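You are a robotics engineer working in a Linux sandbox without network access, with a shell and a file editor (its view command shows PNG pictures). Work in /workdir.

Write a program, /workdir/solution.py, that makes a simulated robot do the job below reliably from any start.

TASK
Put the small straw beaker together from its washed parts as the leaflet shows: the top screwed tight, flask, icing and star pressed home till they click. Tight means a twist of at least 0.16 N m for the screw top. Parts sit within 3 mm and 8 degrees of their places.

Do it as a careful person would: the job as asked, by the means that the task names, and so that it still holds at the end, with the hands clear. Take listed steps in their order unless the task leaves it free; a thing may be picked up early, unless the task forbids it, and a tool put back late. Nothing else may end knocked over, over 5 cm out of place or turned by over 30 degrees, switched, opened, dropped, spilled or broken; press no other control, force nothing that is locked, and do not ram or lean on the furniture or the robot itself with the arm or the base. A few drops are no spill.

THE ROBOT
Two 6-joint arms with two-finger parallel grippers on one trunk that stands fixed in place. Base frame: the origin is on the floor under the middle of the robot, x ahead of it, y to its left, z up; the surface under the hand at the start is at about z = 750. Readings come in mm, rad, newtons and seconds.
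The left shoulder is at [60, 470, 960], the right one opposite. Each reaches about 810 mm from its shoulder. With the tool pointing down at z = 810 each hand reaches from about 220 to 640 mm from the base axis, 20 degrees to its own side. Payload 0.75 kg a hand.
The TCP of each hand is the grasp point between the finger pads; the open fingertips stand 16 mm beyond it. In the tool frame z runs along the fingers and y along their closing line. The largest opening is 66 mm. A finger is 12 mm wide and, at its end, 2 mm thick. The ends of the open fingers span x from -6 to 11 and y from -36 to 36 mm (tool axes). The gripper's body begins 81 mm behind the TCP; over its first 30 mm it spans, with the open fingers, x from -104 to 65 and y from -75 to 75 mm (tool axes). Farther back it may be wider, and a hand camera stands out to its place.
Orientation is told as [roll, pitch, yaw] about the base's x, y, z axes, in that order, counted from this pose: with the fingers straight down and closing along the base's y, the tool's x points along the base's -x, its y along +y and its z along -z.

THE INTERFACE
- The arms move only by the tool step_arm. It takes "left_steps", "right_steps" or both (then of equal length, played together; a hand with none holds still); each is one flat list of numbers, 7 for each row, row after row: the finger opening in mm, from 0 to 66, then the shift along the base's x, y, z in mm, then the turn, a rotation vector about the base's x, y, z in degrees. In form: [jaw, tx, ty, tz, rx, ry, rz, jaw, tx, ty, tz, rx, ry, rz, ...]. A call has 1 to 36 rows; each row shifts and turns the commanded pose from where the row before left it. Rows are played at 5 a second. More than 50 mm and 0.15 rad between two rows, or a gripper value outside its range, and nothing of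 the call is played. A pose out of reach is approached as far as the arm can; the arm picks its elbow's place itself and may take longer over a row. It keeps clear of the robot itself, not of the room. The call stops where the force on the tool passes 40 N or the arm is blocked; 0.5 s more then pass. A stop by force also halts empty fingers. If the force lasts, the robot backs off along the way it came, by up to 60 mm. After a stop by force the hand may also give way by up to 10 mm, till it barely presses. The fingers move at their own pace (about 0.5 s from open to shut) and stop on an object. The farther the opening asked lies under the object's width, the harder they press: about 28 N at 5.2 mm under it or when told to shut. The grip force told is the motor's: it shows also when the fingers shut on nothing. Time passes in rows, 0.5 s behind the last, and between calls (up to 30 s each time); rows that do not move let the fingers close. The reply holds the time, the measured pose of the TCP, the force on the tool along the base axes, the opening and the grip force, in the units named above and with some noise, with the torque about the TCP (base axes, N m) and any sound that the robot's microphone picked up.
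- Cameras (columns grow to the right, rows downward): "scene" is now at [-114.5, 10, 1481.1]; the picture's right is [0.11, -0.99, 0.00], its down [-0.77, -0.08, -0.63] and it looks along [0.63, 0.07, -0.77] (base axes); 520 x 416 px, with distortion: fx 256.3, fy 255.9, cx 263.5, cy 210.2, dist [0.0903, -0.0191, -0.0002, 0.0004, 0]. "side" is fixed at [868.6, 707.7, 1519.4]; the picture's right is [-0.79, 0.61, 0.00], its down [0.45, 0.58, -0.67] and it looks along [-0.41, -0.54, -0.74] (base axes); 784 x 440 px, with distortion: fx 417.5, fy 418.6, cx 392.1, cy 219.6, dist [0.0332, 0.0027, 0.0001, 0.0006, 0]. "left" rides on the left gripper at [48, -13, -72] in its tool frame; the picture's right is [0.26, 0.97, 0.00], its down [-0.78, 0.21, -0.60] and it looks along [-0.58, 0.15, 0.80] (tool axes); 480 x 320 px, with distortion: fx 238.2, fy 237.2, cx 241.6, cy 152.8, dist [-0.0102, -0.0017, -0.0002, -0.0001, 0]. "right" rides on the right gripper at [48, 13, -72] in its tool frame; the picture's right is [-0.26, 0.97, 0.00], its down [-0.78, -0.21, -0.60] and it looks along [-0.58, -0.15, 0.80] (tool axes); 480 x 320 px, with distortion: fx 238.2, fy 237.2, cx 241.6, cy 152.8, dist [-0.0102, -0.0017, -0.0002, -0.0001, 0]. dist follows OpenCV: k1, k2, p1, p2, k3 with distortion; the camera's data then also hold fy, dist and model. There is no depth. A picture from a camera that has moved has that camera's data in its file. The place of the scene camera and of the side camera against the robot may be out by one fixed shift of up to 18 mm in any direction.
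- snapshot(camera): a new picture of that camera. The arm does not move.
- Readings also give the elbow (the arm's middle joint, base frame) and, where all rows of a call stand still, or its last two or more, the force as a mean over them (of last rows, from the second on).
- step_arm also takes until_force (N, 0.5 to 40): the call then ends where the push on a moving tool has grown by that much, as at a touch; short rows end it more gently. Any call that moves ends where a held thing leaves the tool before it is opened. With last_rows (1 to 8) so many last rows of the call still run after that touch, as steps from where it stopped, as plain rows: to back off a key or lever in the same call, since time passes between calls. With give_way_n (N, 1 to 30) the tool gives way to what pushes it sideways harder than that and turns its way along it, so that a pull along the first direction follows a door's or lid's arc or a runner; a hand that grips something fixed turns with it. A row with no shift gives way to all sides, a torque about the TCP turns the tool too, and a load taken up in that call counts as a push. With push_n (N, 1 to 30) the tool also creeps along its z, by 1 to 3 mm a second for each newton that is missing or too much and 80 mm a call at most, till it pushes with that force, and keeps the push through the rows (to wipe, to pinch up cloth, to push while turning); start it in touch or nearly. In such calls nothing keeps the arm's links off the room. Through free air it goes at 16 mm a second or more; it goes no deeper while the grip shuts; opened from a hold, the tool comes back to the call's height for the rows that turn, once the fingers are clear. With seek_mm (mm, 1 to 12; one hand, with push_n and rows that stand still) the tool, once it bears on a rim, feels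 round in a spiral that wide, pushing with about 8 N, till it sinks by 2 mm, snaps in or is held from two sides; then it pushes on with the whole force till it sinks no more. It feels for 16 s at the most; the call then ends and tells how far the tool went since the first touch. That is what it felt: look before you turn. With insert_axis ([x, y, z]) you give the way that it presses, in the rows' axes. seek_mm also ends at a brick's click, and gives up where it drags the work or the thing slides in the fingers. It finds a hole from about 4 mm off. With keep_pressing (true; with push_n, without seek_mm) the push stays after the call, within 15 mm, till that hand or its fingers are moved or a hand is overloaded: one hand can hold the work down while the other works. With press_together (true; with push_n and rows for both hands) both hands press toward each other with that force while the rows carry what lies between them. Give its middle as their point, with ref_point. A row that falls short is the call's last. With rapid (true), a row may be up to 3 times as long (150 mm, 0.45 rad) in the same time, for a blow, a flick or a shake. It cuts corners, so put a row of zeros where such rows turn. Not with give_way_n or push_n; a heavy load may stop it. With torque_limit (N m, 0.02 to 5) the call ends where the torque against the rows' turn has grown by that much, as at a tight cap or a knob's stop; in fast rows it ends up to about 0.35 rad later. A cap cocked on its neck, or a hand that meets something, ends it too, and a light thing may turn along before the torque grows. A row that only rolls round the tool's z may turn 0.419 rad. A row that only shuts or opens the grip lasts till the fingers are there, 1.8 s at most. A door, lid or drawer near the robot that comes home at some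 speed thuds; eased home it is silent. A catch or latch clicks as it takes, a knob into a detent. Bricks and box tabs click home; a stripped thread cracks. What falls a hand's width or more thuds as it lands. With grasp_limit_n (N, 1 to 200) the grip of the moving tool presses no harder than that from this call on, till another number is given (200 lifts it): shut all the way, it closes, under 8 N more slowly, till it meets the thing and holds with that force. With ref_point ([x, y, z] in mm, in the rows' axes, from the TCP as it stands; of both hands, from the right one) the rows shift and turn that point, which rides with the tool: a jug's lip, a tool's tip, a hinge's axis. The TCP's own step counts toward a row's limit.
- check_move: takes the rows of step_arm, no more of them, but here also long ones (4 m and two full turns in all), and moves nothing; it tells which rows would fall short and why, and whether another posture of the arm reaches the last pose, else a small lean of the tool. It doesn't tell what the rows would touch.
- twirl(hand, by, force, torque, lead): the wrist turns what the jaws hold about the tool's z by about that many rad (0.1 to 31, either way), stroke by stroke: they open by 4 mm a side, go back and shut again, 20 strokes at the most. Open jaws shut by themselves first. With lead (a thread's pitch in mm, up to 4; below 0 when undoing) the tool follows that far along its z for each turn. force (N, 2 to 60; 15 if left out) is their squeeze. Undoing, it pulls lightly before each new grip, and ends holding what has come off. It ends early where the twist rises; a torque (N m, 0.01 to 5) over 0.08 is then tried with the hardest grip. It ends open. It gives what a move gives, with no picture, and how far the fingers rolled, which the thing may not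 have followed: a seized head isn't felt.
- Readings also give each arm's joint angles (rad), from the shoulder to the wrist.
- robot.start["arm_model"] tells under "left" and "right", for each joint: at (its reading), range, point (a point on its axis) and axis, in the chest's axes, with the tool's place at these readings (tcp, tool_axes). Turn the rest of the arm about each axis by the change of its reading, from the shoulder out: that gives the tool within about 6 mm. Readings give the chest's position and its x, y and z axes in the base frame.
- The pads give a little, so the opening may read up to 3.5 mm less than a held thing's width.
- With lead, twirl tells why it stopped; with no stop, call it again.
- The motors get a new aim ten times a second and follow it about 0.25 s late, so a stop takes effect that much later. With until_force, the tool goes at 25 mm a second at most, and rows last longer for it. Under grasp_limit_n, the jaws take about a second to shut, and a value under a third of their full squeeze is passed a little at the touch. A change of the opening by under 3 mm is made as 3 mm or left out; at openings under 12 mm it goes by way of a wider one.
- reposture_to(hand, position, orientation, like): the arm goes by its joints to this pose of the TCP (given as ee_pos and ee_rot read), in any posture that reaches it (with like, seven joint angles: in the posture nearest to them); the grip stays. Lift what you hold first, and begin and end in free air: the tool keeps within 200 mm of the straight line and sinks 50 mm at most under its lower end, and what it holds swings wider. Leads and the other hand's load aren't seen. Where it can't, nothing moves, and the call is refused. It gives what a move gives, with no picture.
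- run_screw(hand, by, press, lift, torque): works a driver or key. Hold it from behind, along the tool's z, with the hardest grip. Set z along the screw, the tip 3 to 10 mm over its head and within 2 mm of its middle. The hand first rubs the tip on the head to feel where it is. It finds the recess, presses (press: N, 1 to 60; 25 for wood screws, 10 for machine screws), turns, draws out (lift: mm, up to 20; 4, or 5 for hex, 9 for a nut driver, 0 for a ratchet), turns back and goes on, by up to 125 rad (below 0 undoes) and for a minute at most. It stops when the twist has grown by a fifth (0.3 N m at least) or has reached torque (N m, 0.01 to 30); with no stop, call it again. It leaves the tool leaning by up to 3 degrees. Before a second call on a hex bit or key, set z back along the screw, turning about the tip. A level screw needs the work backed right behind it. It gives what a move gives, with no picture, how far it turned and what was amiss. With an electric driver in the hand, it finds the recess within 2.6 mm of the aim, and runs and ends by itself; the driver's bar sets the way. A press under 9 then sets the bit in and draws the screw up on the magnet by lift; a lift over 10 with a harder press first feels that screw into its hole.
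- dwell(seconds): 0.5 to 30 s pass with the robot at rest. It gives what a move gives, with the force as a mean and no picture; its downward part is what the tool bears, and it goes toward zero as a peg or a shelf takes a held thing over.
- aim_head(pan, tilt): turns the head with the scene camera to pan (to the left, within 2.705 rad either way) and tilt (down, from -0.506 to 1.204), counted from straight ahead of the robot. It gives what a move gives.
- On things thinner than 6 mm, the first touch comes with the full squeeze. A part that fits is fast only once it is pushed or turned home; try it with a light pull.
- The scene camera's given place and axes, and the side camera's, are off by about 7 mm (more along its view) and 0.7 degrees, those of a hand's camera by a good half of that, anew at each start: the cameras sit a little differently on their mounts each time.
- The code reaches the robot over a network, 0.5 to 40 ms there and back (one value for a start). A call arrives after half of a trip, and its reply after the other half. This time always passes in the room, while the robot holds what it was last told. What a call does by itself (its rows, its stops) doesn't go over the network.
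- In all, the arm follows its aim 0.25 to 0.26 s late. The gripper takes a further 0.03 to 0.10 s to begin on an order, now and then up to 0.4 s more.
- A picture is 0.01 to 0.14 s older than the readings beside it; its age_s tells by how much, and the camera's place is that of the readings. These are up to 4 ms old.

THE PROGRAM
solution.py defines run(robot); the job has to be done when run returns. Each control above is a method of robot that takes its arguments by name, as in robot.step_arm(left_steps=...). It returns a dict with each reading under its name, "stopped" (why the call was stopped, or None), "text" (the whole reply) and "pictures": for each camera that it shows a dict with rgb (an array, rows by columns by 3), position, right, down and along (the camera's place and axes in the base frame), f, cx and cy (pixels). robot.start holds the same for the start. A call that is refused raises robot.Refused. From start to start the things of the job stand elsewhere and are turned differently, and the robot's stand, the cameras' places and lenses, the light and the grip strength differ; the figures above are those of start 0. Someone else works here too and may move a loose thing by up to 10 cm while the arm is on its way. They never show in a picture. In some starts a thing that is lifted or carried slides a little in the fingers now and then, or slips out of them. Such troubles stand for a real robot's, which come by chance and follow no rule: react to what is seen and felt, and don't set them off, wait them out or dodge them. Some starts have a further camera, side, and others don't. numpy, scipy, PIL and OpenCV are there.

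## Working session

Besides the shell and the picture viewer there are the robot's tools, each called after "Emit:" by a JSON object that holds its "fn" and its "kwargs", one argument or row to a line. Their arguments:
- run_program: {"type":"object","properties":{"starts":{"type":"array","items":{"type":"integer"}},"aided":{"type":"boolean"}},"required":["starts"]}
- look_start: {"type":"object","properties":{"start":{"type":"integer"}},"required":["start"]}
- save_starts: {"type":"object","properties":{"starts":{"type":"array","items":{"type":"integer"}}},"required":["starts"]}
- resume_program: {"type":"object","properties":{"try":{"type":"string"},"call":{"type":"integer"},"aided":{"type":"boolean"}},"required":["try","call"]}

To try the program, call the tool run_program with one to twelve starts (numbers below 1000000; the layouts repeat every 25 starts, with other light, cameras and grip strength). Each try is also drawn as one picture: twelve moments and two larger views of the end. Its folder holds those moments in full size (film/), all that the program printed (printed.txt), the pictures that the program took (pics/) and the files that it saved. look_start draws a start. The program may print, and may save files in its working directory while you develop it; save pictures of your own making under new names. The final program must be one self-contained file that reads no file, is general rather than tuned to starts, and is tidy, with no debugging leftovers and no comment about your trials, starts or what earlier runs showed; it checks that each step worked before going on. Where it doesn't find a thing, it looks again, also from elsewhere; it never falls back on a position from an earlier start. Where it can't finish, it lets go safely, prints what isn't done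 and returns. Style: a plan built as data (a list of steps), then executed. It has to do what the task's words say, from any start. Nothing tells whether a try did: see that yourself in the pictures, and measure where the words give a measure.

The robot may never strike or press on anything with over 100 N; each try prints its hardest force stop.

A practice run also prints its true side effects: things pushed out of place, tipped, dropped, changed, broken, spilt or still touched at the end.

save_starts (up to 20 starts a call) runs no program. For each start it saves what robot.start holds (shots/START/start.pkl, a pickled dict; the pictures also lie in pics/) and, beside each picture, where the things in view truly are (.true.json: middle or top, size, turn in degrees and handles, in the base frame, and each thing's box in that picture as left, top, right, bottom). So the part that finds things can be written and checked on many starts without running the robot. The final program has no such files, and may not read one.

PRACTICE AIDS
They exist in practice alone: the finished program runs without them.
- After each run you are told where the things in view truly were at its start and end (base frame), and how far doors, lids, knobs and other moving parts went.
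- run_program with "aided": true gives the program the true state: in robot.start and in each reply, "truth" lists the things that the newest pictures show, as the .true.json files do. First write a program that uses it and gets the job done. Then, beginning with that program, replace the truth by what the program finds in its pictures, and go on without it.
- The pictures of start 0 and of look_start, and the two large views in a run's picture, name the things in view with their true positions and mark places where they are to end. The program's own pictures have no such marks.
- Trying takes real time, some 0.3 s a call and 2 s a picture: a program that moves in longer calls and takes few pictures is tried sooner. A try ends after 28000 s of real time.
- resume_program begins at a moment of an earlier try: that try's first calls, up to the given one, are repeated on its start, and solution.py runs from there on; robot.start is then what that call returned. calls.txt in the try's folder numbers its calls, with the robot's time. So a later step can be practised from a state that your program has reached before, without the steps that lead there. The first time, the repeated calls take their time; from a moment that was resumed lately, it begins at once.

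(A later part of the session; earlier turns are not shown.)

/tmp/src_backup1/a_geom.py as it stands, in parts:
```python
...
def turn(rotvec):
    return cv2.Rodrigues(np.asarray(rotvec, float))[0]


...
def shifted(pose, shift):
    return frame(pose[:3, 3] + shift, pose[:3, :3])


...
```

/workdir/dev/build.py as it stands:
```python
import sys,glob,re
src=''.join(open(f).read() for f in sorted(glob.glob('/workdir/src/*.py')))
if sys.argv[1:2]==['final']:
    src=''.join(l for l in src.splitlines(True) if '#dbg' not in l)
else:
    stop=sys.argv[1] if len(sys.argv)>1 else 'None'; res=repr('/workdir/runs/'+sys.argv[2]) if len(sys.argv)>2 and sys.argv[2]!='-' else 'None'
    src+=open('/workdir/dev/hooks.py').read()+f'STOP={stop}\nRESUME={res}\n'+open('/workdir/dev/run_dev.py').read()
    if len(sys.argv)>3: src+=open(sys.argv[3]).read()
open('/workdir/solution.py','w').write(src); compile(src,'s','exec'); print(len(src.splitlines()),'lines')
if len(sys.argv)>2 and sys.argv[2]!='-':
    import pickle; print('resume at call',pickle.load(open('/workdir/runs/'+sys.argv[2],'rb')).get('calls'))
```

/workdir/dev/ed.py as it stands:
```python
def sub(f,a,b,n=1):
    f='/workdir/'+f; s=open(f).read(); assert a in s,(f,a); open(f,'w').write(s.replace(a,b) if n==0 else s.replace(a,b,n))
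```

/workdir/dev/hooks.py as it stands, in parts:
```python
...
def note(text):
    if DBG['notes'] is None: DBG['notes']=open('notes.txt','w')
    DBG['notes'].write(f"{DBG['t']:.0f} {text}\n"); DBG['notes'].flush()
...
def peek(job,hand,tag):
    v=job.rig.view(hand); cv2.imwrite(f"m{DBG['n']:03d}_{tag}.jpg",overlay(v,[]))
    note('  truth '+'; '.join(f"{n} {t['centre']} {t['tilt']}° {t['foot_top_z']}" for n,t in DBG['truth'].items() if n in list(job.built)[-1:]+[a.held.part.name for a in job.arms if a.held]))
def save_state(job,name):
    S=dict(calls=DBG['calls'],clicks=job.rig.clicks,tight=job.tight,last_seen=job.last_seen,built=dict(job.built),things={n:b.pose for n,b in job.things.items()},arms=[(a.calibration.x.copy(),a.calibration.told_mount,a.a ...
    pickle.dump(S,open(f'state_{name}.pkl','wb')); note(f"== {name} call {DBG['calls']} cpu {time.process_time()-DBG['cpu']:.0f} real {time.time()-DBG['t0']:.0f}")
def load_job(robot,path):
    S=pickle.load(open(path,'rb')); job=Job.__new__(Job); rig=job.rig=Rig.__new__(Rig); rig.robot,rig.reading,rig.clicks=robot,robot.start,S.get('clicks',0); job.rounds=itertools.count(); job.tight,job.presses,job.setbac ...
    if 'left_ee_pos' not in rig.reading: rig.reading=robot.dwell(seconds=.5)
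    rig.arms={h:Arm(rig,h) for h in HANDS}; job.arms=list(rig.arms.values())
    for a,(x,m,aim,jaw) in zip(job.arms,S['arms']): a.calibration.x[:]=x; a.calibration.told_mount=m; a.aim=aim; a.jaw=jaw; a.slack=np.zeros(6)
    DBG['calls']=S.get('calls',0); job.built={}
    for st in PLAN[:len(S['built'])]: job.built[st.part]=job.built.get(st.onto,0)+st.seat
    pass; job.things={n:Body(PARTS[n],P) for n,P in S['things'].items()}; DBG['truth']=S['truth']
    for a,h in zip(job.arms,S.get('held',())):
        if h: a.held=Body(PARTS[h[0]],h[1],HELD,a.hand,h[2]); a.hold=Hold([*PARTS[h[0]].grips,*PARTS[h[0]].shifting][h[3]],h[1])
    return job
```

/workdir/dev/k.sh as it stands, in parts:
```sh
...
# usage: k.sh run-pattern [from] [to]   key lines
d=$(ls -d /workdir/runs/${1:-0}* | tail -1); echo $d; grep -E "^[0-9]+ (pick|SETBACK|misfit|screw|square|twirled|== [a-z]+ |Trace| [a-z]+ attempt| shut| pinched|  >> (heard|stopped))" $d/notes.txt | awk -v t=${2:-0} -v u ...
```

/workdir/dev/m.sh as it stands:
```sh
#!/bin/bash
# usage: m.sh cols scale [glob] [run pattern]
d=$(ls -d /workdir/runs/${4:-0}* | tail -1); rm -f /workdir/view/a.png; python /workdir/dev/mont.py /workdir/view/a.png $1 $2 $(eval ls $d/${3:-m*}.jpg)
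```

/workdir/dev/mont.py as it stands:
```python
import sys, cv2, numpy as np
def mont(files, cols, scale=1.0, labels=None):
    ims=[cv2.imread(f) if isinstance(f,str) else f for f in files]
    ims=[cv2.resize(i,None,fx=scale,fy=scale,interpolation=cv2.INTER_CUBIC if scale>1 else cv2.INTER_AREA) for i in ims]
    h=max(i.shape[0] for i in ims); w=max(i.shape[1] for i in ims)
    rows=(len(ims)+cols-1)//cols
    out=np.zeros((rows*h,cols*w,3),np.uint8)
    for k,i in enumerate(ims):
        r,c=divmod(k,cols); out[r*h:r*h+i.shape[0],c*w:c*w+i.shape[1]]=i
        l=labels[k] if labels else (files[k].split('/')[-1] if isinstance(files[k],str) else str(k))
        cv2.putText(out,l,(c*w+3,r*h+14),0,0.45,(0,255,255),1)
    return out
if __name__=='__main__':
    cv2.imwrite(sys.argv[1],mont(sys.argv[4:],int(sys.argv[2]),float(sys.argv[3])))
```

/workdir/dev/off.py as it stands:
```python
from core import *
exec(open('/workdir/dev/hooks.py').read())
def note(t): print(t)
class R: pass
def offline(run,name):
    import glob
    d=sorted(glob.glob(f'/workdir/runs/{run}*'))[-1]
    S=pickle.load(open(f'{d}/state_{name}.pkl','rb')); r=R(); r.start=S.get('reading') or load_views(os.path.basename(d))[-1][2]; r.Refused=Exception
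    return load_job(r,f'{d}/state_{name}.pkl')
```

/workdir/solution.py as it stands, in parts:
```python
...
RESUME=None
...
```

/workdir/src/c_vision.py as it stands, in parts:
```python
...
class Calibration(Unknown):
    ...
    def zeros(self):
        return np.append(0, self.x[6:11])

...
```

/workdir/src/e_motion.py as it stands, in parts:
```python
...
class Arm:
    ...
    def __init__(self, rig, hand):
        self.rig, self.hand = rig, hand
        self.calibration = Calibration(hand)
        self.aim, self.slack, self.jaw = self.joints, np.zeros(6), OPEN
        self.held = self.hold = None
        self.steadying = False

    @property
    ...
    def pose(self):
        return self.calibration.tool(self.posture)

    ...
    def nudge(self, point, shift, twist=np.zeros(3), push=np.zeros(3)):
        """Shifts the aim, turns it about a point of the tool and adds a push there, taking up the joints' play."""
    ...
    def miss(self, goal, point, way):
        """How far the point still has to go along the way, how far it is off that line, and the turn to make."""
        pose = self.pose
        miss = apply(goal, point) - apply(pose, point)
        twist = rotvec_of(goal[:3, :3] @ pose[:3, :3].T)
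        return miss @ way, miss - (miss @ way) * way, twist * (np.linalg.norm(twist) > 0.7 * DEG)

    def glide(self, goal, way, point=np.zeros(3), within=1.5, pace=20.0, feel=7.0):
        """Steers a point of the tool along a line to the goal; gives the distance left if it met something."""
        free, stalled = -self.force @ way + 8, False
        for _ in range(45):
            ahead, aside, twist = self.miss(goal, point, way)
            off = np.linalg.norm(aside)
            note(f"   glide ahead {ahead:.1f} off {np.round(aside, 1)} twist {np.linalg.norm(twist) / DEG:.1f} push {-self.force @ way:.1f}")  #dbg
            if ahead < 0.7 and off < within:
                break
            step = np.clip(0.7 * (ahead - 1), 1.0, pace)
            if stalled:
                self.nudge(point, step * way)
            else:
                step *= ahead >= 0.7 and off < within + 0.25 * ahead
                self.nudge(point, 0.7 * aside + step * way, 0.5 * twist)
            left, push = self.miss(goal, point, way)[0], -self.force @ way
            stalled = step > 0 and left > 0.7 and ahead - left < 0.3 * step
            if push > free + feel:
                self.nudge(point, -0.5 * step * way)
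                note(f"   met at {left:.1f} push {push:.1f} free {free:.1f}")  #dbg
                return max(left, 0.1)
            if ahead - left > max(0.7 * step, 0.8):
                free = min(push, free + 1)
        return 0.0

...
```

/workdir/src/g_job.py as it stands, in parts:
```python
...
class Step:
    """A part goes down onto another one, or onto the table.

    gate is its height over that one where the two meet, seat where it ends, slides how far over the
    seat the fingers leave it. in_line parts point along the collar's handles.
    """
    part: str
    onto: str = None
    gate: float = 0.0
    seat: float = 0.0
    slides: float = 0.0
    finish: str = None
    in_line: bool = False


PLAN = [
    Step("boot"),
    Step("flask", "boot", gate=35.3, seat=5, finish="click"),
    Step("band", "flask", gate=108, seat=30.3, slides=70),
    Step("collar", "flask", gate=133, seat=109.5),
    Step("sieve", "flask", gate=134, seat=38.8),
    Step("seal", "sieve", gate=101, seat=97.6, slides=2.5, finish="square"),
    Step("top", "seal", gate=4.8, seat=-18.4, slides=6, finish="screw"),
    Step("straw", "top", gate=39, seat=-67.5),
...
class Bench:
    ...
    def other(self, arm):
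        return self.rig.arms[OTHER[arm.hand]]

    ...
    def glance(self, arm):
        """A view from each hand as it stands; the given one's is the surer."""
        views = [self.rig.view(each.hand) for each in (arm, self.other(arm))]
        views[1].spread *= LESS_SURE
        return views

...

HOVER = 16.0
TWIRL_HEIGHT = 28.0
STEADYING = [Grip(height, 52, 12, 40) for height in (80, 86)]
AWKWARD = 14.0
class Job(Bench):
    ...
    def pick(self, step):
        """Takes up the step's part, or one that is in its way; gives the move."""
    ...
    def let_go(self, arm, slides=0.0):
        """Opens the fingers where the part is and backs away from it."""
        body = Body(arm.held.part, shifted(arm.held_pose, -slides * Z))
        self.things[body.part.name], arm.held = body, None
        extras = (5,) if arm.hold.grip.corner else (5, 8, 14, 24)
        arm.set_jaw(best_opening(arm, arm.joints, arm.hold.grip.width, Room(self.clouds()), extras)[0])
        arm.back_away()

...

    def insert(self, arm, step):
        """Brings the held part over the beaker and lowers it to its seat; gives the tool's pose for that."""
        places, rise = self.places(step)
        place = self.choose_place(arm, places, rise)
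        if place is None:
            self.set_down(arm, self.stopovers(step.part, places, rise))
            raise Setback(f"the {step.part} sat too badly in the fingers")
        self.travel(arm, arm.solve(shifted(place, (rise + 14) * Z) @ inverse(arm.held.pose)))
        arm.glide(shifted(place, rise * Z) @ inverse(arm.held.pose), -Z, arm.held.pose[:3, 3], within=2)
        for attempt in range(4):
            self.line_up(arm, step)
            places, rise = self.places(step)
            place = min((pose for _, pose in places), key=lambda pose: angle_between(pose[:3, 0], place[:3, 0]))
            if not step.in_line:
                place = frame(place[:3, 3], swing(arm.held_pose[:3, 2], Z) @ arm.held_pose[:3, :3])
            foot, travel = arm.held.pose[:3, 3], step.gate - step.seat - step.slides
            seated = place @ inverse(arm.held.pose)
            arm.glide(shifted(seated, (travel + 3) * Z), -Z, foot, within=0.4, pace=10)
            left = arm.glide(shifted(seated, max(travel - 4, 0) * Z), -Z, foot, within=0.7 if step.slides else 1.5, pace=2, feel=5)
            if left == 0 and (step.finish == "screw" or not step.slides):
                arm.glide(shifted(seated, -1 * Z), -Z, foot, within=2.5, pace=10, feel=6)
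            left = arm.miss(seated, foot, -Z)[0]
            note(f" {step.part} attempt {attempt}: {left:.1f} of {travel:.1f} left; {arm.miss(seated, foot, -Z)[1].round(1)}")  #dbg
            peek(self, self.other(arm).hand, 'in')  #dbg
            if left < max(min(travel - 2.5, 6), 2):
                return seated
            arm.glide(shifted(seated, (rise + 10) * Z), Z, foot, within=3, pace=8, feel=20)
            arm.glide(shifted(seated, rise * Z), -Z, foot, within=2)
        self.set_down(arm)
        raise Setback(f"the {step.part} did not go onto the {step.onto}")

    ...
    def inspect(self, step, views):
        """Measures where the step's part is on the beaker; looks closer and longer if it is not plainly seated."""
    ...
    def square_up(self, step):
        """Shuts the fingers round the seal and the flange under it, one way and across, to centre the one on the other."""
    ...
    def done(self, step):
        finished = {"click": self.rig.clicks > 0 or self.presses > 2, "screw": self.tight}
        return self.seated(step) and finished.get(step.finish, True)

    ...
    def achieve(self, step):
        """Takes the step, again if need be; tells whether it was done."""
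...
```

```bash
cd /workdir && cat dev/core.py; cat dev/t2.py | head -30; grep -nE "SETBACK|m0[0-9][0-9] .* boot at" runs/040_start102/notes.txt | sed 's/np.float64//g; s/array//g; s/  */ /g' | cut -c1-150 | sed -n 10,40p
```

```text
import os,glob
os.environ.setdefault('OMP_NUM_THREADS','1'); os.environ.setdefault('OPENBLAS_NUM_THREADS','1')
for _f in sorted(glob.glob('/workdir/src/*.py')): exec(compile(open(_f).read(),_f,'exec'))
import pickle
np.set_printoptions(precision=2,suppress=True,linewidth=170)
def posture_of(o,h): return Posture(frame(o[h+'_ee_pos'],Rotation.from_euler('xyz',o[h+'_ee_rot']).as_matrix()@TOOL_DOWN),np.delete(o[h+'_joint angles'],2),o[h+'_width'])
def views_of(L,cals,first=None):
    V=[];prev=first
    for tag,o in L:
        if 'left_ee_pos' in o: prev=o
        for h,P in o['pictures'].items():
            if h in HANDS:
                v=View(h,P,{k:posture_of(prev,k) for k in HANDS},cals); v.tag=tag; v.raw=P['rgb']; v.truth=o.get('truth'); V.append(v)
    for h in HANDS:
        G=[inverse(v.postures[h].pose)@v.told for v in V if v.hand==h]
        if G: cals[h].told_mount=frame(np.mean(G,0)[:3,3],Rotation.from_matrix(np.mean(G,0)[:3,:3]).as_matrix())
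    return V
def draw(view,matches,s=3,crop=None,gamma=.75):
    im=cv2.resize((255*np.clip(view.rgb/255,0,1)**gamma).astype(np.uint8)[:,:,::-1],None,fx=s,fy=s,interpolation=cv2.INTER_CUBIC)
    for m in matches:
        if m.view is not view or not len(m.points): continue
        px=view.project(apply(view.sees(m.body),m.points)); r=m.misses()
        for p,f,w,e,o in zip(px,m.found,m.weights,r,m.outer):
            c=((0,255,0) if o else (255,255,0)) if abs(e)<1 and w>.15 else (0,0,255)
            cv2.circle(im,tuple(((p+.5)*s*8-4).astype(int)),8,c,-1,cv2.LINE_AA,3)
    if crop is not None:
        x,y,w,h=crop; x=int(np.clip(x-w/2,0,view.width-w)); y=int(np.clip(y-h/2,0,view.height-h)); im=im[y*s:(y+h)*s,x*s:(x+w)*s]
    return im
def load_views(d):
    L=[]
    with open(f'/workdir/runs/{d}/views.pkl','rb') as f:
        while True:
            try: L.append(pickle.load(f))
            except EOFError: return L
def load_state(d,name):
    S=pickle.load(open(f'/workdir/runs/{d}/state_{name}.pkl','rb')); cals={h:Calibration(h) for h in HANDS}
    for h,a in zip(HANDS,S['arms']): cals[h].x[:]=a[0]; cals[h].told_mount=a[1]
    return S,cals
def view_of(rec,cals):
    h,P,o,t=rec; P=dict(P); P['rgb']=cv2.imdecode(P['rgb'],1); v=View(h,P,{k:posture_of(o,k) for k in HANDS},cals); v.truth=t; v.reading=o; return v
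def load_all(p):
    L=[]
    with open(p,'rb') as f:
        while True:
            try: L.append(pickle.load(f))
            except EOFError: return L
from off import *
import sys,time
job=offline(sys.argv[1],sys.argv[2]); st=PLAN[len(job.built)]
b=job.things[st.part]; print(b.pose.round(2)); others=job.clouds(st.part)
places,rise=job.places(st); print(places[0][1][:3,3],rise)
t=time.time()
m=best_grasp(job.arms,b,b.part.grips,others); print('grasp only',m and (m.cost,m.arm.hand,m.hold.lean),time.time()-t)
pl=placer(b.part,places,rise,others)
for a in job.arms:
    seen=set()
    for h in holds_of(b.part.grips):
        if (id(h.grip),h.lean) in seen: continue
        seen.add((id(h.grip),h.lean)); c=pl(a,h)[0]
        if c<np.inf: print(a.hand,h.grip.height,h.lean,round(c,1),end='; ')
print(time.time()-t)
255:339 m041 0.86 boot at [304.3 -5. 751.5] tilt 0.7 d [-1.2 -0.7 1.5] [-0.2 0.6 0. ] sq 0.00 true-est [-4.5 -3.1 -2.1] tilt 0
286:378 m046 0.84 boot at [307.2 -8.6 750.4] tilt 1.0 d [ 2.7 -3.5 0.4] [-0.4 -0.9 0. ] sq 0.00 true-est [-7. 0.5 -1. ] tilt 0
321:402 m050 0.11 boot at [307.5 -9.1 750.1] tilt 0.1 d [ 0.3 -0.5 0.1] [0.1 0.1 0. ] sq -0.00 true-est [ -9.5 -36.9 -0.8] tilt 0
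325:410 m052 0.30 boot at [308.8 -11.1 750.2] tilt 0.2 d [ 1.6 -2.4 0.2] [-0. 0.2 0. ] sq 0.00 true-est [-10.9 -34.9 -0.9] tilt 0
333:410 m052 0.92 boot at [305.2 -43.5 750.3] tilt 0.7 d [-1.5 3.3 0.3] [ 0.7 -0.1 0. ] sq 0.00 true-est [-7.2 -2.3 -1. ] tilt 0
336:410 SETBACK collar: the beaker was not where it had been
353:430 m055 0.89 boot at [305.8 -46.5 751.2] tilt 0.6 d [ 0.4 -2.8 1.2] [-0.4 -0.4 0. ] sq -0.00 true-est [-7.7 0.4 -1.8] tilt 0
386:452 m058 0.77 boot at [306.4 -46.4 750.6] tilt 0.3 d [0.5 0.2 0.6] [-0.2 -0.2 0. ] sq 0.00 true-est [-7.3 0.3 -1.2] tilt 0
418:494 m063 0.68 boot at [306.1 -42.2 752.5] tilt 0.4 d [-0.4 4.2 2.5] [-0.2 -0.4 0. ] sq -0.00 true-est [-7. -3.9 -3.2] tilt 0
465:530 m067 0.30 boot at [304.2 -42.6 749.6] tilt 0.2 d [-1.8 -0.3 -0.4] [-0.1 0.2 -0. ] sq -0.00 true-est [-16.3 -13.5 45.7] tilt 5
470:530 m068 0.32 boot at [304.6 -43.1 749.6] tilt 0.1 d [ 0.4 -0.5 -0.4] [-0.1 0. 0. ] sq 0.00 true-est [-16.6 -12.9 45.7] tilt 5
474:543 m070 0.34 boot at [302.7 -42.9 750.5] tilt 0.4 d [-3.2 -0.7 0.5] [-0.1 0.4 0. ] sq -0.00 true-est [-15.9 -13.1 45.9] tilt 5
482:543 SETBACK sieve: the beaker is not seen standing
489:558 m073 0.31 boot at [301.6 -42.2 750.6] tilt 0.3 d [-1.3 0.7 0.6] [ 0.2 -0.2 0. ] sq -0.00 true-est [-15.5 -14.8 -1.2] tilt 0
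493:568 m075 0.41 boot at [299.2 -48. 749.9] tilt 0.3 d [-3.7 -5.1 -0.1] [-0. -0.3 -0. ] sq -0.00 true-est [-13.1 -9. -0.6] tilt 0
501:568 SETBACK sieve: the beaker is not seen standing
514:589 m078 0.59 boot at [293. -52.1 752.1] tilt 0.4 d [-6.2 -4.1 2.1] [-0. -0.4 -0. ] sq 0.00 true-est [-6.9 -4.9 -2.8] tilt 0
571:633 m082 0.56 boot at [294.8 -53.5 752.5] tilt 0.5 d [ 1.7 -1.2 2.5] [-0.4 -0.3 0. ] sq 0.00 true-est [-6.7 -2.7 -3.2] tilt 0
619:670 m086 0.58 boot at [295.2 -53.7 752.8] tilt 0.4 d [ 0.2 -0.2 2.8] [-0.1 -0.3 0. ] sq 0.00 true-est [-7.1 -2.3 -3.5] tilt 0
656:700 m090 0.58 boot at [294.8 -54. 752.6] tilt 0.4 d [-0.5 -0.2 2.6] [-0.2 -0.4 -0. ] sq -0.00 true-est [-6.7 -2.1 -3.3] tilt 0
705:736 SETBACK sieve: the sieve did not go onto the flask
738:773 m097 0.71 boot at [294.6 -54.1 752.1] tilt 0.3 d [-0.3 -0. 2.1] [-0.2 -0.2 -0. ] sq 0.00 true-est [-7.5 -2. -2.7] tilt 0
842:847 SETBACK seal: the left arm was stopped: stopped in row 1 (left hand): the force on the tool passed its limit at 40 N (the readings are from af
```

```bash
cd /workdir && awk '$1>=494 && $1<=531' runs/040_start102/notes.txt | grep -vE "guess |landmark" | sed 's/np.float64//g; s/array//g; s/  */ /g' | cut -c1-170 | tail -42; ls runs/040_start102/m06[4-8]*; dev/m.sh 3 0.6 'm06[4-7]*' 040_start102
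```

```text
502 glide ahead 0.6 off [-0.5 0. 0. ] twist 0.0 push -0.2
503 glide ahead 0.6 off [-0.2 0.1 0. ] twist 0.0 push 0.6
503 glide ahead 7.6 off [-0.2 0.1 0. ] twist 0.0 push 0.6
504 glide ahead 7.7 off [0.2 0.1 0. ] twist 0.0 push 0.3
504 glide ahead 7.6 off [0.4 0.2 0. ] twist 0.0 push 0.7
505 glide ahead 6.5 off [0.4 1. 0. ] twist 0.0 push 1.6
506 glide ahead -0.2 off [1.2 0.5 0. ] twist 0.0 push 0.7
506 glide ahead 92.0 off [1.2 0.5 0. ] twist 0.0 push 0.7
507 glide ahead 82.9 off [ 1.6 -0.2 0. ] twist 0.0 push -0.1
508 glide ahead 76.6 off [1.3 0.5 0. ] twist 0.0 push 1.2
508 glide ahead 68.9 off [0.2 2.1 0. ] twist 0.0 push 4.3
510 met at 65.5 push 8.3 free 0.9
510 sieve attempt 0: 64.2 of 95.2 left; [-4.7 -2.2 0. ]
510 truth collar [297.0, -46.0, 837.0] 1° [803.0, 871.0]; sieve [300.0, -45.0, 911.0] 5° [858.0, 964.0]
510 glide ahead 56.1 off [-4.7 -2.2 0. ] twist 0.9 push -2.2
510 glide ahead 56.0 off [ 1.4 -3.5 0. ] twist 0.0 push 2.3
511 glide ahead 50.8 off [ 2.2 -3.7 0. ] twist 0.9 push 3.4
512 glide ahead 41.7 off [1.4 0.4 0. ] twist 0.0 push 3.1
512 glide ahead 33.6 off [1.5 1.1 0. ] twist 0.0 push 2.6
513 glide ahead 23.9 off [1.7 1.1 0. ] twist 0.0 push 3.2
514 glide ahead 17.8 off [0.9 0.4 0. ] twist 0.0 push 2.4
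515 glide ahead 8.4 off [-0.6 0.7 0. ] twist 0.0 push 2.9
515 glide ahead 1.4 off [-0.6 0.2 0. ] twist 0.0 push 3.1
516 glide ahead 1.0 off [-0.8 1.9 0. ] twist 0.0 push 1.9
517 glide ahead 5.8 off [-0. -0.1 0. ] twist 0.0 push 0.2
518 glide ahead 1.8 off [ 1.2 -1.2 0. ] twist 0.8 push 3.0
518 glide ahead 0.8 off [ 0.9 -0.5 0. ] twist 0.0 push 1.1
519 glide ahead 0.5 off [-1. 0.2 0. ] twist 0.0 push 3.4
519 glide ahead 9.5 off [-1. 0.2 0. ] twist 0.0 push -3.4
520 glide ahead 4.7 off [-2.5 -1.1 0. ] twist 0.0 push -1.1
520 glide ahead 1.3 off [-1.5 -0.7 0. ] twist 0.0 push 0.4
521 glide ahead 1.3 off [-1.7 -0.2 0. ] twist 0.0 push -1.2
522 glide ahead 0.6 off [-1.7 -0.3 0. ] twist 0.0 push 0.1
530 m067 0.53 sieve at [300. -48.4 910.6] tilt 5.0 d [-1.9 -3.9 -2.1] [ 4.5 -1.6 -2.1] sq 0.00 true-est [-6.1 -3.8 -2.9] tilt 5
530 m067 0.30 boot at [304.2 -42.6 749.6] tilt 0.2 d [-1.8 -0.3 -0.4] [-0.1 0.2 -0. ] sq -0.00 true-est [-16.3 -13.5 45.7] tilt 5
530 m067 0.04 collar at [304.7 -42.5 864.1] tilt 0.2 d [ 0.1 -0.2 -0. ] [ 0. -0. -1.9] sq -0.00 true-est [-11.6 -9.5 45.2] tilt 5
530 parts flask 0.41 [ 0. 0.2 -0.1] band 0.06 [0.1 0. 0. ] collar 0.04 [ 0.1 -0.2 -0. ]
530 m068 0.73 sieve at [299.7 -48.2 910.7] tilt 5.1 d [-0.1 0. 0.2] [-0.2 0. -0.9] sq 0.00 true-est [-5.9 -3.9 -3. ] tilt 5
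530 m068 0.52 sieve at [300. -48.4 910.7] tilt 5.1 d [-0.1 0. -0. ] [-0.5 -0.1 -1.4] sq 0.00 true-est [-6. -3.8 -3. ] tilt 5
530 m068 0.32 boot at [304.6 -43.1 749.6] tilt 0.1 d [ 0.4 -0.5 -0.4] [-0.1 0. 0. ] sq 0.00 true-est [-16.6 -12.9 45.7] tilt 5
530 m068 0.05 collar at [304.7 -43.2 864.1] tilt 0.1 d [ 0.1 -0.2 0. ] [ 0. -0. 1.] sq 0.00 true-est [-11.7 -8.7 45.2] tilt 5
530 parts flask 0.39 [ 0. 0.2 -0.1] band 0.03 [-0.1 -0. -0.1] collar 0.05 [ 0.1 -0.2 0. ]
runs/040_start102/m064_in.jpg
runs/040_start102/m067_0_sieve.jpg
runs/040_start102/m067_1_sieve.jpg
runs/040_start102/m067_2_sieve.jpg
runs/040_start102/m068_0_sieve.jpg
runs/040_start102/m068_1_sieve.jpg
runs/040_start102/m068_2_sieve.jpg
```

View /workdir/view/a.png

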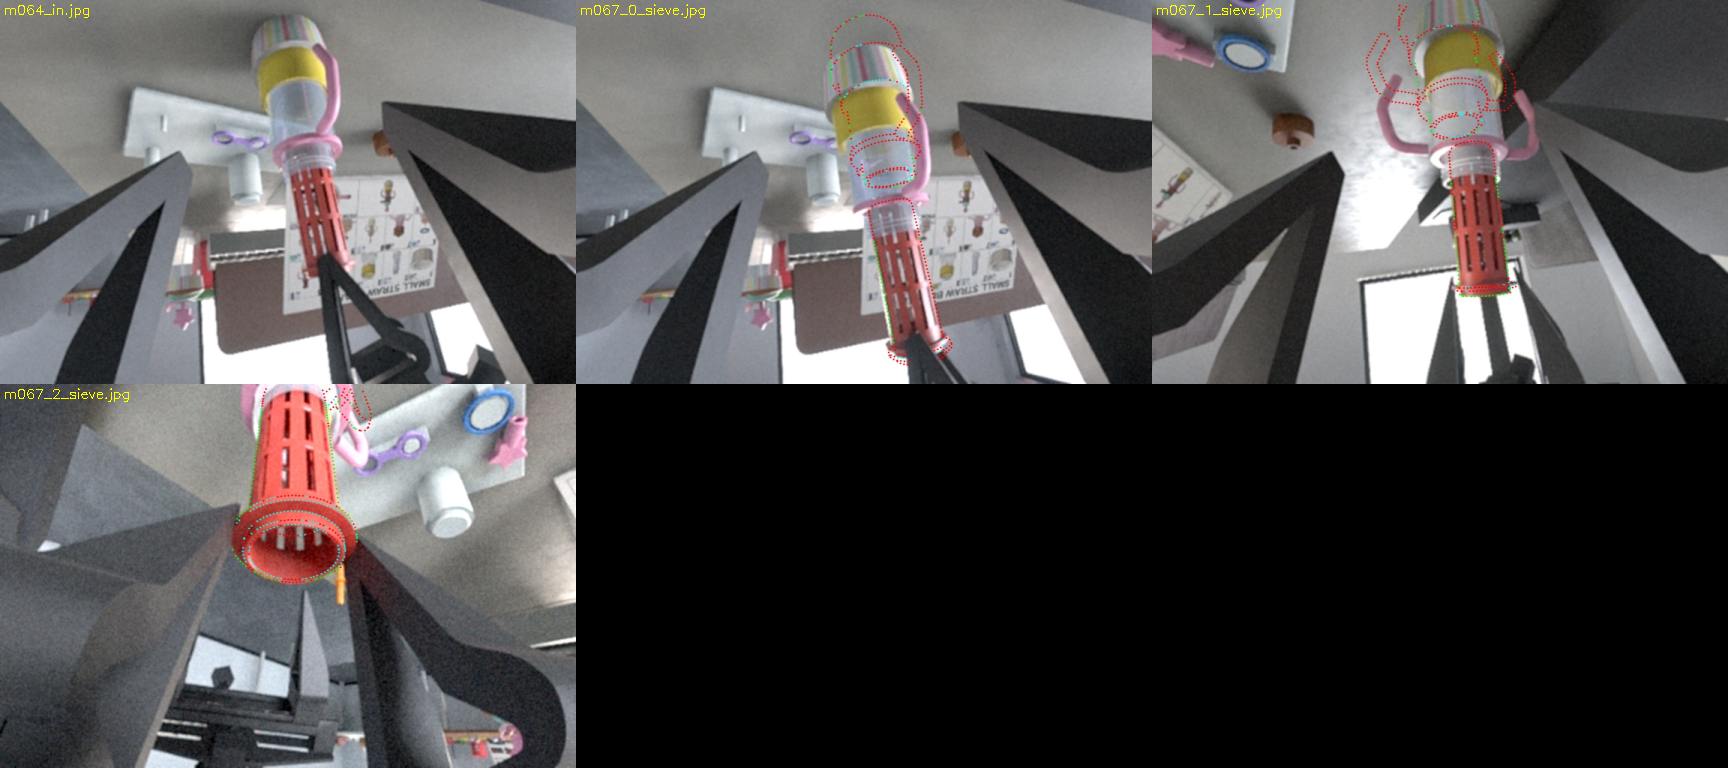

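```bash
cd /workdir && awk '$1>=378 && $1<=403' runs/040_start102/notes.txt | grep -vE "guess |landmark" | sed 's/np.float64//g; s/array//g; s/  */ /g' | cut -c1-170; dev/m.sh 3 0.6 'm0{46,47,50}*' 040_start102
```

```text
378 m046 0.87 collar at [304.9 -4.9 905.2] tilt 0.8 d [ 0.3 0.5 -0.7] [-0.4 0.5 0.2] sq -0.00 true-est [-6.6 0.7 -2.9] tilt 1
378 m046 0.84 boot at [307.2 -8.6 750.4] tilt 1.0 d [ 2.7 -3.5 0.4] [-0.4 -0.9 0. ] sq 0.00 true-est [-7. 0.5 -1. ] tilt 0
378 m046 0.80 band at [306.5 -8.6 785.8] tilt 1.0 d [-0.2 -0.3 0.1] [0. 0. 0.2] sq 0.00 true-est [-6.2 1.5 -0.6] tilt 0
378 parts flask 0.41 [ 0.6 -0. -0.1] band 0.80 [-0.2 -0.3 0.1]
378 glide ahead 14.0 off [ 0.6 -2.5 0. ] twist 0.8 push 0.1
379 glide ahead 8.1 off [ 0. -1.9 0. ] twist 0.0 push 1.3
380 glide ahead 3.4 off [ 0.1 -1.1 0. ] twist 0.0 push -0.1
381 glide ahead 1.6 off [0.1 0.8 0. ] twist 0.0 push 0.4
382 glide ahead 0.1 off [0. 0.4 0. ] twist 0.0 push 0.2
382 glide ahead 7.1 off [0. 0.4 0. ] twist 0.0 push 0.2
382 glide ahead 5.9 off [-0.1 -1.2 0. ] twist 0.8 push -0.5
383 glide ahead 4.3 off [-0.3 -0.1 0. ] twist 0.0 push 0.5
384 glide ahead 1.6 off [0. 0.4 0. ] twist 0.0 push 1.5
384 glide ahead 0.4 off [-0.4 0.4 0. ] twist 0.0 push 1.4
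384 glide ahead 20.9 off [-0.4 0.4 0. ] twist 0.0 push 1.4
385 glide ahead 11.9 off [-1. -0.5 0. ] twist 0.0 push 0.3
386 met at 9.9 push 9.0 free 0.3
386 collar attempt 0: 8.9 of 23.5 left; [-0.8 -0.4 0. ]
386 truth band [300.0, -7.0, 801.0] 0° [785.0, 817.0]; collar [299.0, -8.0, 845.0] 2° [811.0, 880.0]
386 glide ahead 41.0 off [-0.8 -0.4 0. ] twist 0.0 push -0.6
387 glide ahead 40.6 off [1. 1.3 0. ] twist 0.0 push 3.5
388 glide ahead 34.3 off [1.3 1.7 0. ] twist 0.0 push 3.4
389 glide ahead 26.4 off [ 0.8 -0.8 0. ] twist 0.0 push 3.7
389 glide ahead 18.1 off [ 0.8 -0.6 0. ] twist 0.0 push 3.7
390 glide ahead 9.9 off [-0.2 -0.6 0. ] twist 0.0 push 3.0
391 glide ahead 3.6 off [-0.4 -0.5 0. ] twist 0.0 push 3.6
392 glide ahead 1.3 off [-0.5 -0.3 0. ] twist 0.0 push 3.4
392 glide ahead 0.0 off [-0.5 -0.2 0. ] twist 0.0 push 3.0
392 glide ahead 10.0 off [-0.5 -0.2 0. ] twist 0.0 push -3.0
393 glide ahead 4.8 off [ 0.2 -0. 0. ] twist 0.0 push -0.2
394 glide ahead 2.2 off [0.5 0.5 0. ] twist 0.0 push -0.6
395 glide ahead 2.2 off [0.4 1.2 0. ] twist 0.0 push -2.0
396 glide ahead 1.6 off [0.1 0.1 0. ] twist 0.0 push -0.4
396 glide ahead 1.0 off [0.2 0.3 0. ] twist 0.0 push -0.5
397 glide ahead 0.6 off [0.1 0.2 0. ] twist 0.0 push 0.3
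402 m050 0.79 collar at [305.6 -8.2 905.5] tilt 2.2 d [-0.4 -1. -0.9] [ 1.8 0.1 -0.7] sq -0.00 true-est [-6.4 0.2 -3.2] tilt 3
402 m050 0.11 boot at [307.5 -9.1 750.1] tilt 0.1 d [ 0.3 -0.5 0.1] [0.1 0.1 0. ] sq -0.00 true-est [ -9.5 -36.9 -0.8] tilt 0
402 m050 0.00 band at [307.6 -9.3 785.4] tilt 0.1 d [ 0. -0.1 0. ] [ 0. -0. 0.] sq 0.00 true-est [ -9.6 -37.7 -0.2] tilt 0
402 parts flask 0.32 [ 0.1 0.1 -0. ] band 0.00 [ 0. -0.1 0. ]
```

View /workdir/view/a.png

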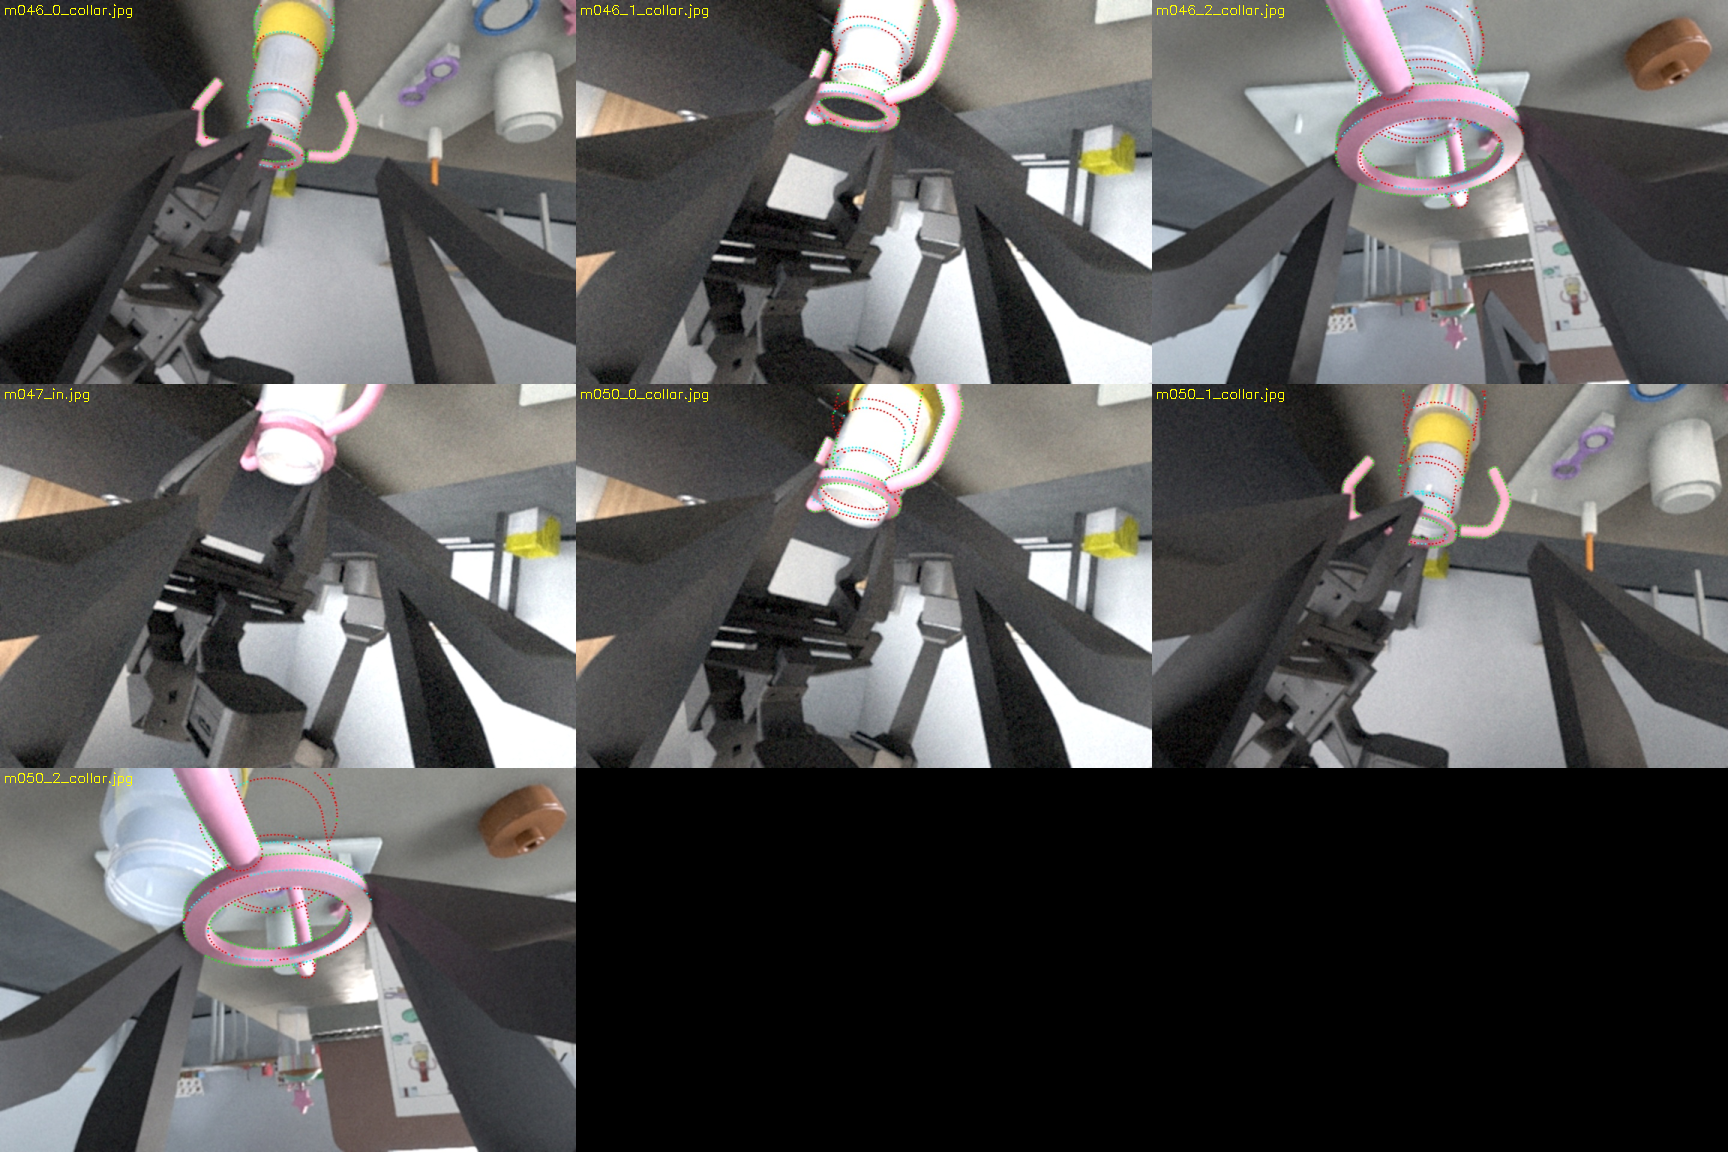

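```bash
cd /workdir/dev && cat > e1.py <<'E'
from ed import sub
sub('src/e_motion.py','''        self.held = self.hold = None
        self.steadying = False
''','''        self.way, self.drag = np.zeros(3), 0.0
        self.held = self.hold = None
        self.steadying = False
''')
sub('src/e_motion.py','''        """Steers a point of the tool along a line to the goal; gives the distance left if it met something."""
        free, stalled = -self.force @ way + 8, False
        for _ in range(45):
''','''        """Steers a point of the tool along a line to the goal; gives the distance left if it met something.

        That is where the push has grown by feel over the drag of the joints, as last felt going this way.
        """
        if way @ self.way < 0.95:
            self.way, self.drag = way, -self.force @ way + 8
        stalled = False
        for _ in range(60):
''')
sub('src/e_motion.py','''            if push > free + feel:
                self.nudge(point, -0.5 * step * way)
                note(f"   met at {left:.1f} push {push:.1f} free {free:.1f}")  #dbg
                return max(left, 0.1)
            if ahead - left > max(0.7 * step, 0.8):
                free = min(push, free + 1)
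''','''            freely = ahead - left > max(0.7 * step, 0.8)
            if push > self.drag + feel * (1 + freely):
                self.nudge(point, -0.5 * step * way)
                note(f"   met at {left:.1f} push {push:.1f} free {self.drag:.1f}")  #dbg
                return max(left, 0.1)
            if freely:
                self.drag = min(push, self.drag + 1)
''')
sub('src/g_job.py','''    gate is its height over that one where the two meet, seat where it ends, slides how far over the
    seat the fingers leave it. in_line parts point along the collar's handles.
''','''    gate is its height over that one where the two meet, within how well it has to be aimed there, seat
    where it ends, slides how far over the seat the fingers leave it. in_line parts point along the collar's handles.
''')
sub('src/g_job.py','''    gate: float = 0.0
''','''    gate: float = 0.0
    within: float = 0.45
''')
sub('src/g_job.py','gate=35.3, seat=5','gate=35.3, within=0.8, seat=5')
sub('src/g_job.py','gate=134, seat','gate=134, within=0.6, seat')
sub('src/g_job.py','gate=4.8, seat','gate=4.8, within=0.6, seat')
sub('src/g_job.py','''    def insert(self, arm, step):
''','''    def work_down(self, arm, seated, enough):
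        """Lowers a part that is through its gate; where it catches, eases it up and tries a little to the side."""
        foot, aside = arm.held.pose[:3, 3], np.zeros(3)
        for hop in range(HOPS):
            left = arm.glide(shifted(seated, aside - Z), -Z, foot, within=2.5, pace=3.5, feel=3.5)
            peek(self, self.other(arm).hand, 'hop'); note(f" hop attempt {hop}: {left:.1f}")  #dbg
            if left < enough or hop == HOPS - 1:
                return
            aside = turn(2.4 * hop * Z) @ X
            arm.glide(shifted(seated, aside + (left + 1.5) * Z), Z, foot, within=0.9, pace=2)

    def insert(self, arm, step):
''')
sub('src/g_job.py','''-Z, foot, within=0.4, pace=10)
            left = arm.glide(shifted(seated, max(travel - 4, 0) * Z), -Z, foot, within=0.7 if step.slides else 1.5, pace=2, feel=5)
            if left == 0 and (step.finish == "screw" or not step.slides):
                arm.glide(shifted(seated, -1 * Z), -Z, foot, within=2.5, pace=10, feel=6)
            left = arm.miss(seated, foot, -Z)[0]
            note(f" {step.part} attempt {attempt}: {left:.1f} of {travel:.1f} left; {arm.miss(seated, foot, -Z)[1].round(1)}")  #dbg
            peek(self, self.other(arm).hand, 'in')  #dbg
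            if left < max(min(travel - 2.5, 6), 2):
                return seated
''','''-Z, foot, within=step.within, pace=10)
            arm.glide(shifted(seated, max(travel - 4, 0) * Z), -Z, foot, within=0.7 if step.slides else 1.5, pace=2, feel=5)
            left = arm.miss(seated, foot, -Z)[0]
            note(f" {step.part} attempt {attempt}: {left:.1f} of {travel:.1f} left; {arm.miss(seated, foot, -Z)[1].round(1)}")  #dbg
            if left < max(travel - 2.5, 2):
                if travel > 8:
                    self.work_down(arm, seated, 6)
                return seated
            peek(self, self.other(arm).hand, 'in')  #dbg
''')
sub('src/g_job.py','''HOVER = 16.0
''','''HOVER = 16.0
HOPS = 6
''')
sub('dev/hooks.py','a.slack=np.zeros(6)','a.slack=np.zeros(6)')
E
python e1.py && cat > x_sieve.py <<'E'

def run(robot):
  try:
    job=load_job(robot,RESUME); step=PLAN[len(job.built)]
    arm=job.pick(step).arm; seated=job.insert(arm,step); foot=arm.held.pose[:3,3]
    for k in range(5):
        arm.glide(shifted(seated,88*Z),Z,foot,within=1.5,pace=6,feel=12); peek(job,job.other(arm).hand,'up'); note(f"== up{k}")
        job.work_down(arm,seated,6)
    arm.glide(shifted(seated,22*Z),Z,foot,within=1.5,pace=6,feel=12); peek(job,job.other(arm).hand,'up'); note("== release")
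    job.let_go(arm,22); job.inspect(step,job.glance(arm))
    if not job.done(step): job.achieve(step)
    job.built[step.part]=job.built[step.onto]+step.seat; save_state(job,'seal')
    step=PLAN[len(job.built)]; job.achieve(step)
    arm=job.square_up(step); job.inspect(step,job.glance(arm))
  except Exception: note(traceback.format_exc()); print(traceback.format_exc()[-400:])
E
cd .. && python dev/build.py None 040_start123/state_sieve.pkl dev/x_sieve.py
```

```text
2241 lines
resume at call 273
```

Emit:
{"fn": "resume_program", "kwargs": {
  "try": "040_start123",
  "call": 273,
  "aided": true
}}

```text
start 123: the program ran to its end; ended at 1813 s after 1485 calls; force stops 0; side effects: none; picture: runs/041_start123/film.png
truly, at the start (base frame, mm): striped boot middle [371.0, 220.0, 767.0], turned -90.0 degrees; grip band middle [399.0, 383.0, 766.0], turned -94.0 degrees; handle collar middle [521.0, 54.0, 782.0], turned -162.0 degrees; fruit sieve middle [540.0, 454.0, 801.0], turned -48.0 degrees; seal ring middle [500.0, -52.0, 774.0], turned -97.0 degrees; straw middle [561.0, -251.0, 828.0], turned -97.0 degrees; carrying loop middle [488.0, -146.0, 774.0], turned -97.0 degrees; small flask middle [572.0, 339.0, 776.0], turned -43.0 degrees; screw top middle [541.0, 179.0, 770.0], turned -164.0 degrees; icing dome middle [336.0, 499.0, 759.0], turned -24.0 degrees; small star cap middle [671.0, -137.0, 757.0], turned -119.0 degrees; drying board middle [528.0, -152.0, 791.0], turned -97.0 degrees
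truly, at the end (base frame, mm): striped boot middle [348.0, -67.0, 788.0], turned 139.0 degrees; grip band middle [379.0, -91.0, 783.0], turned -166.0 degrees; handle collar middle [408.0, -111.0, 774.0], turned -131.0 degrees; fruit sieve middle [409.0, -116.0, 778.0], turned -129.0 degrees; seal ring middle [447.0, -146.0, 776.0], turned 58.0 degrees; straw middle [561.0, -251.0, 828.0], turned -97.0 degrees; carrying loop middle [488.0, -146.0, 774.0], turned -97.0 degrees; small flask middle [390.0, -101.0, 782.0], turned 47.0 degrees; screw top middle [541.0, 179.0, 770.0], turned -164.0 degrees; icing dome middle [336.0, 499.0, 759.0], turned -24.0 degrees; small star cap middle [671.0, -137.0, 757.0], turned -119.0 degrees; drying board middle [528.0, -152.0, 791.0], turned -97.0 degrees
seal: the seal is not seen on the beaker
seal: the seal is nowhere to be seen
seal: the seal is nowhere to be seen
seal: the seal is nowhere to be seen
seal: the seal is nowhere to be seen
seal: the seal is nowhere to be seen
seal: the seal is nowhere to be seen
ep,job.glance(arm))
  File "solution.py", line 2022, in square_up
    self.measure_beaker(self.glance(arm), step.part)
    ~~~~~~~~~~~~~~~~~~~^^^^^^^^^^^^^^^^^^^^^^^^^^^^^
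  File "solution.py", line 1606, in measure_beaker
    self.things[name] = Body(PARTS[name], stand @ self.things[name].pose, FRESH, base=boot)
                                                  ~~~~~~~~~~~^^^^^^
KeyError: 'seal'
```

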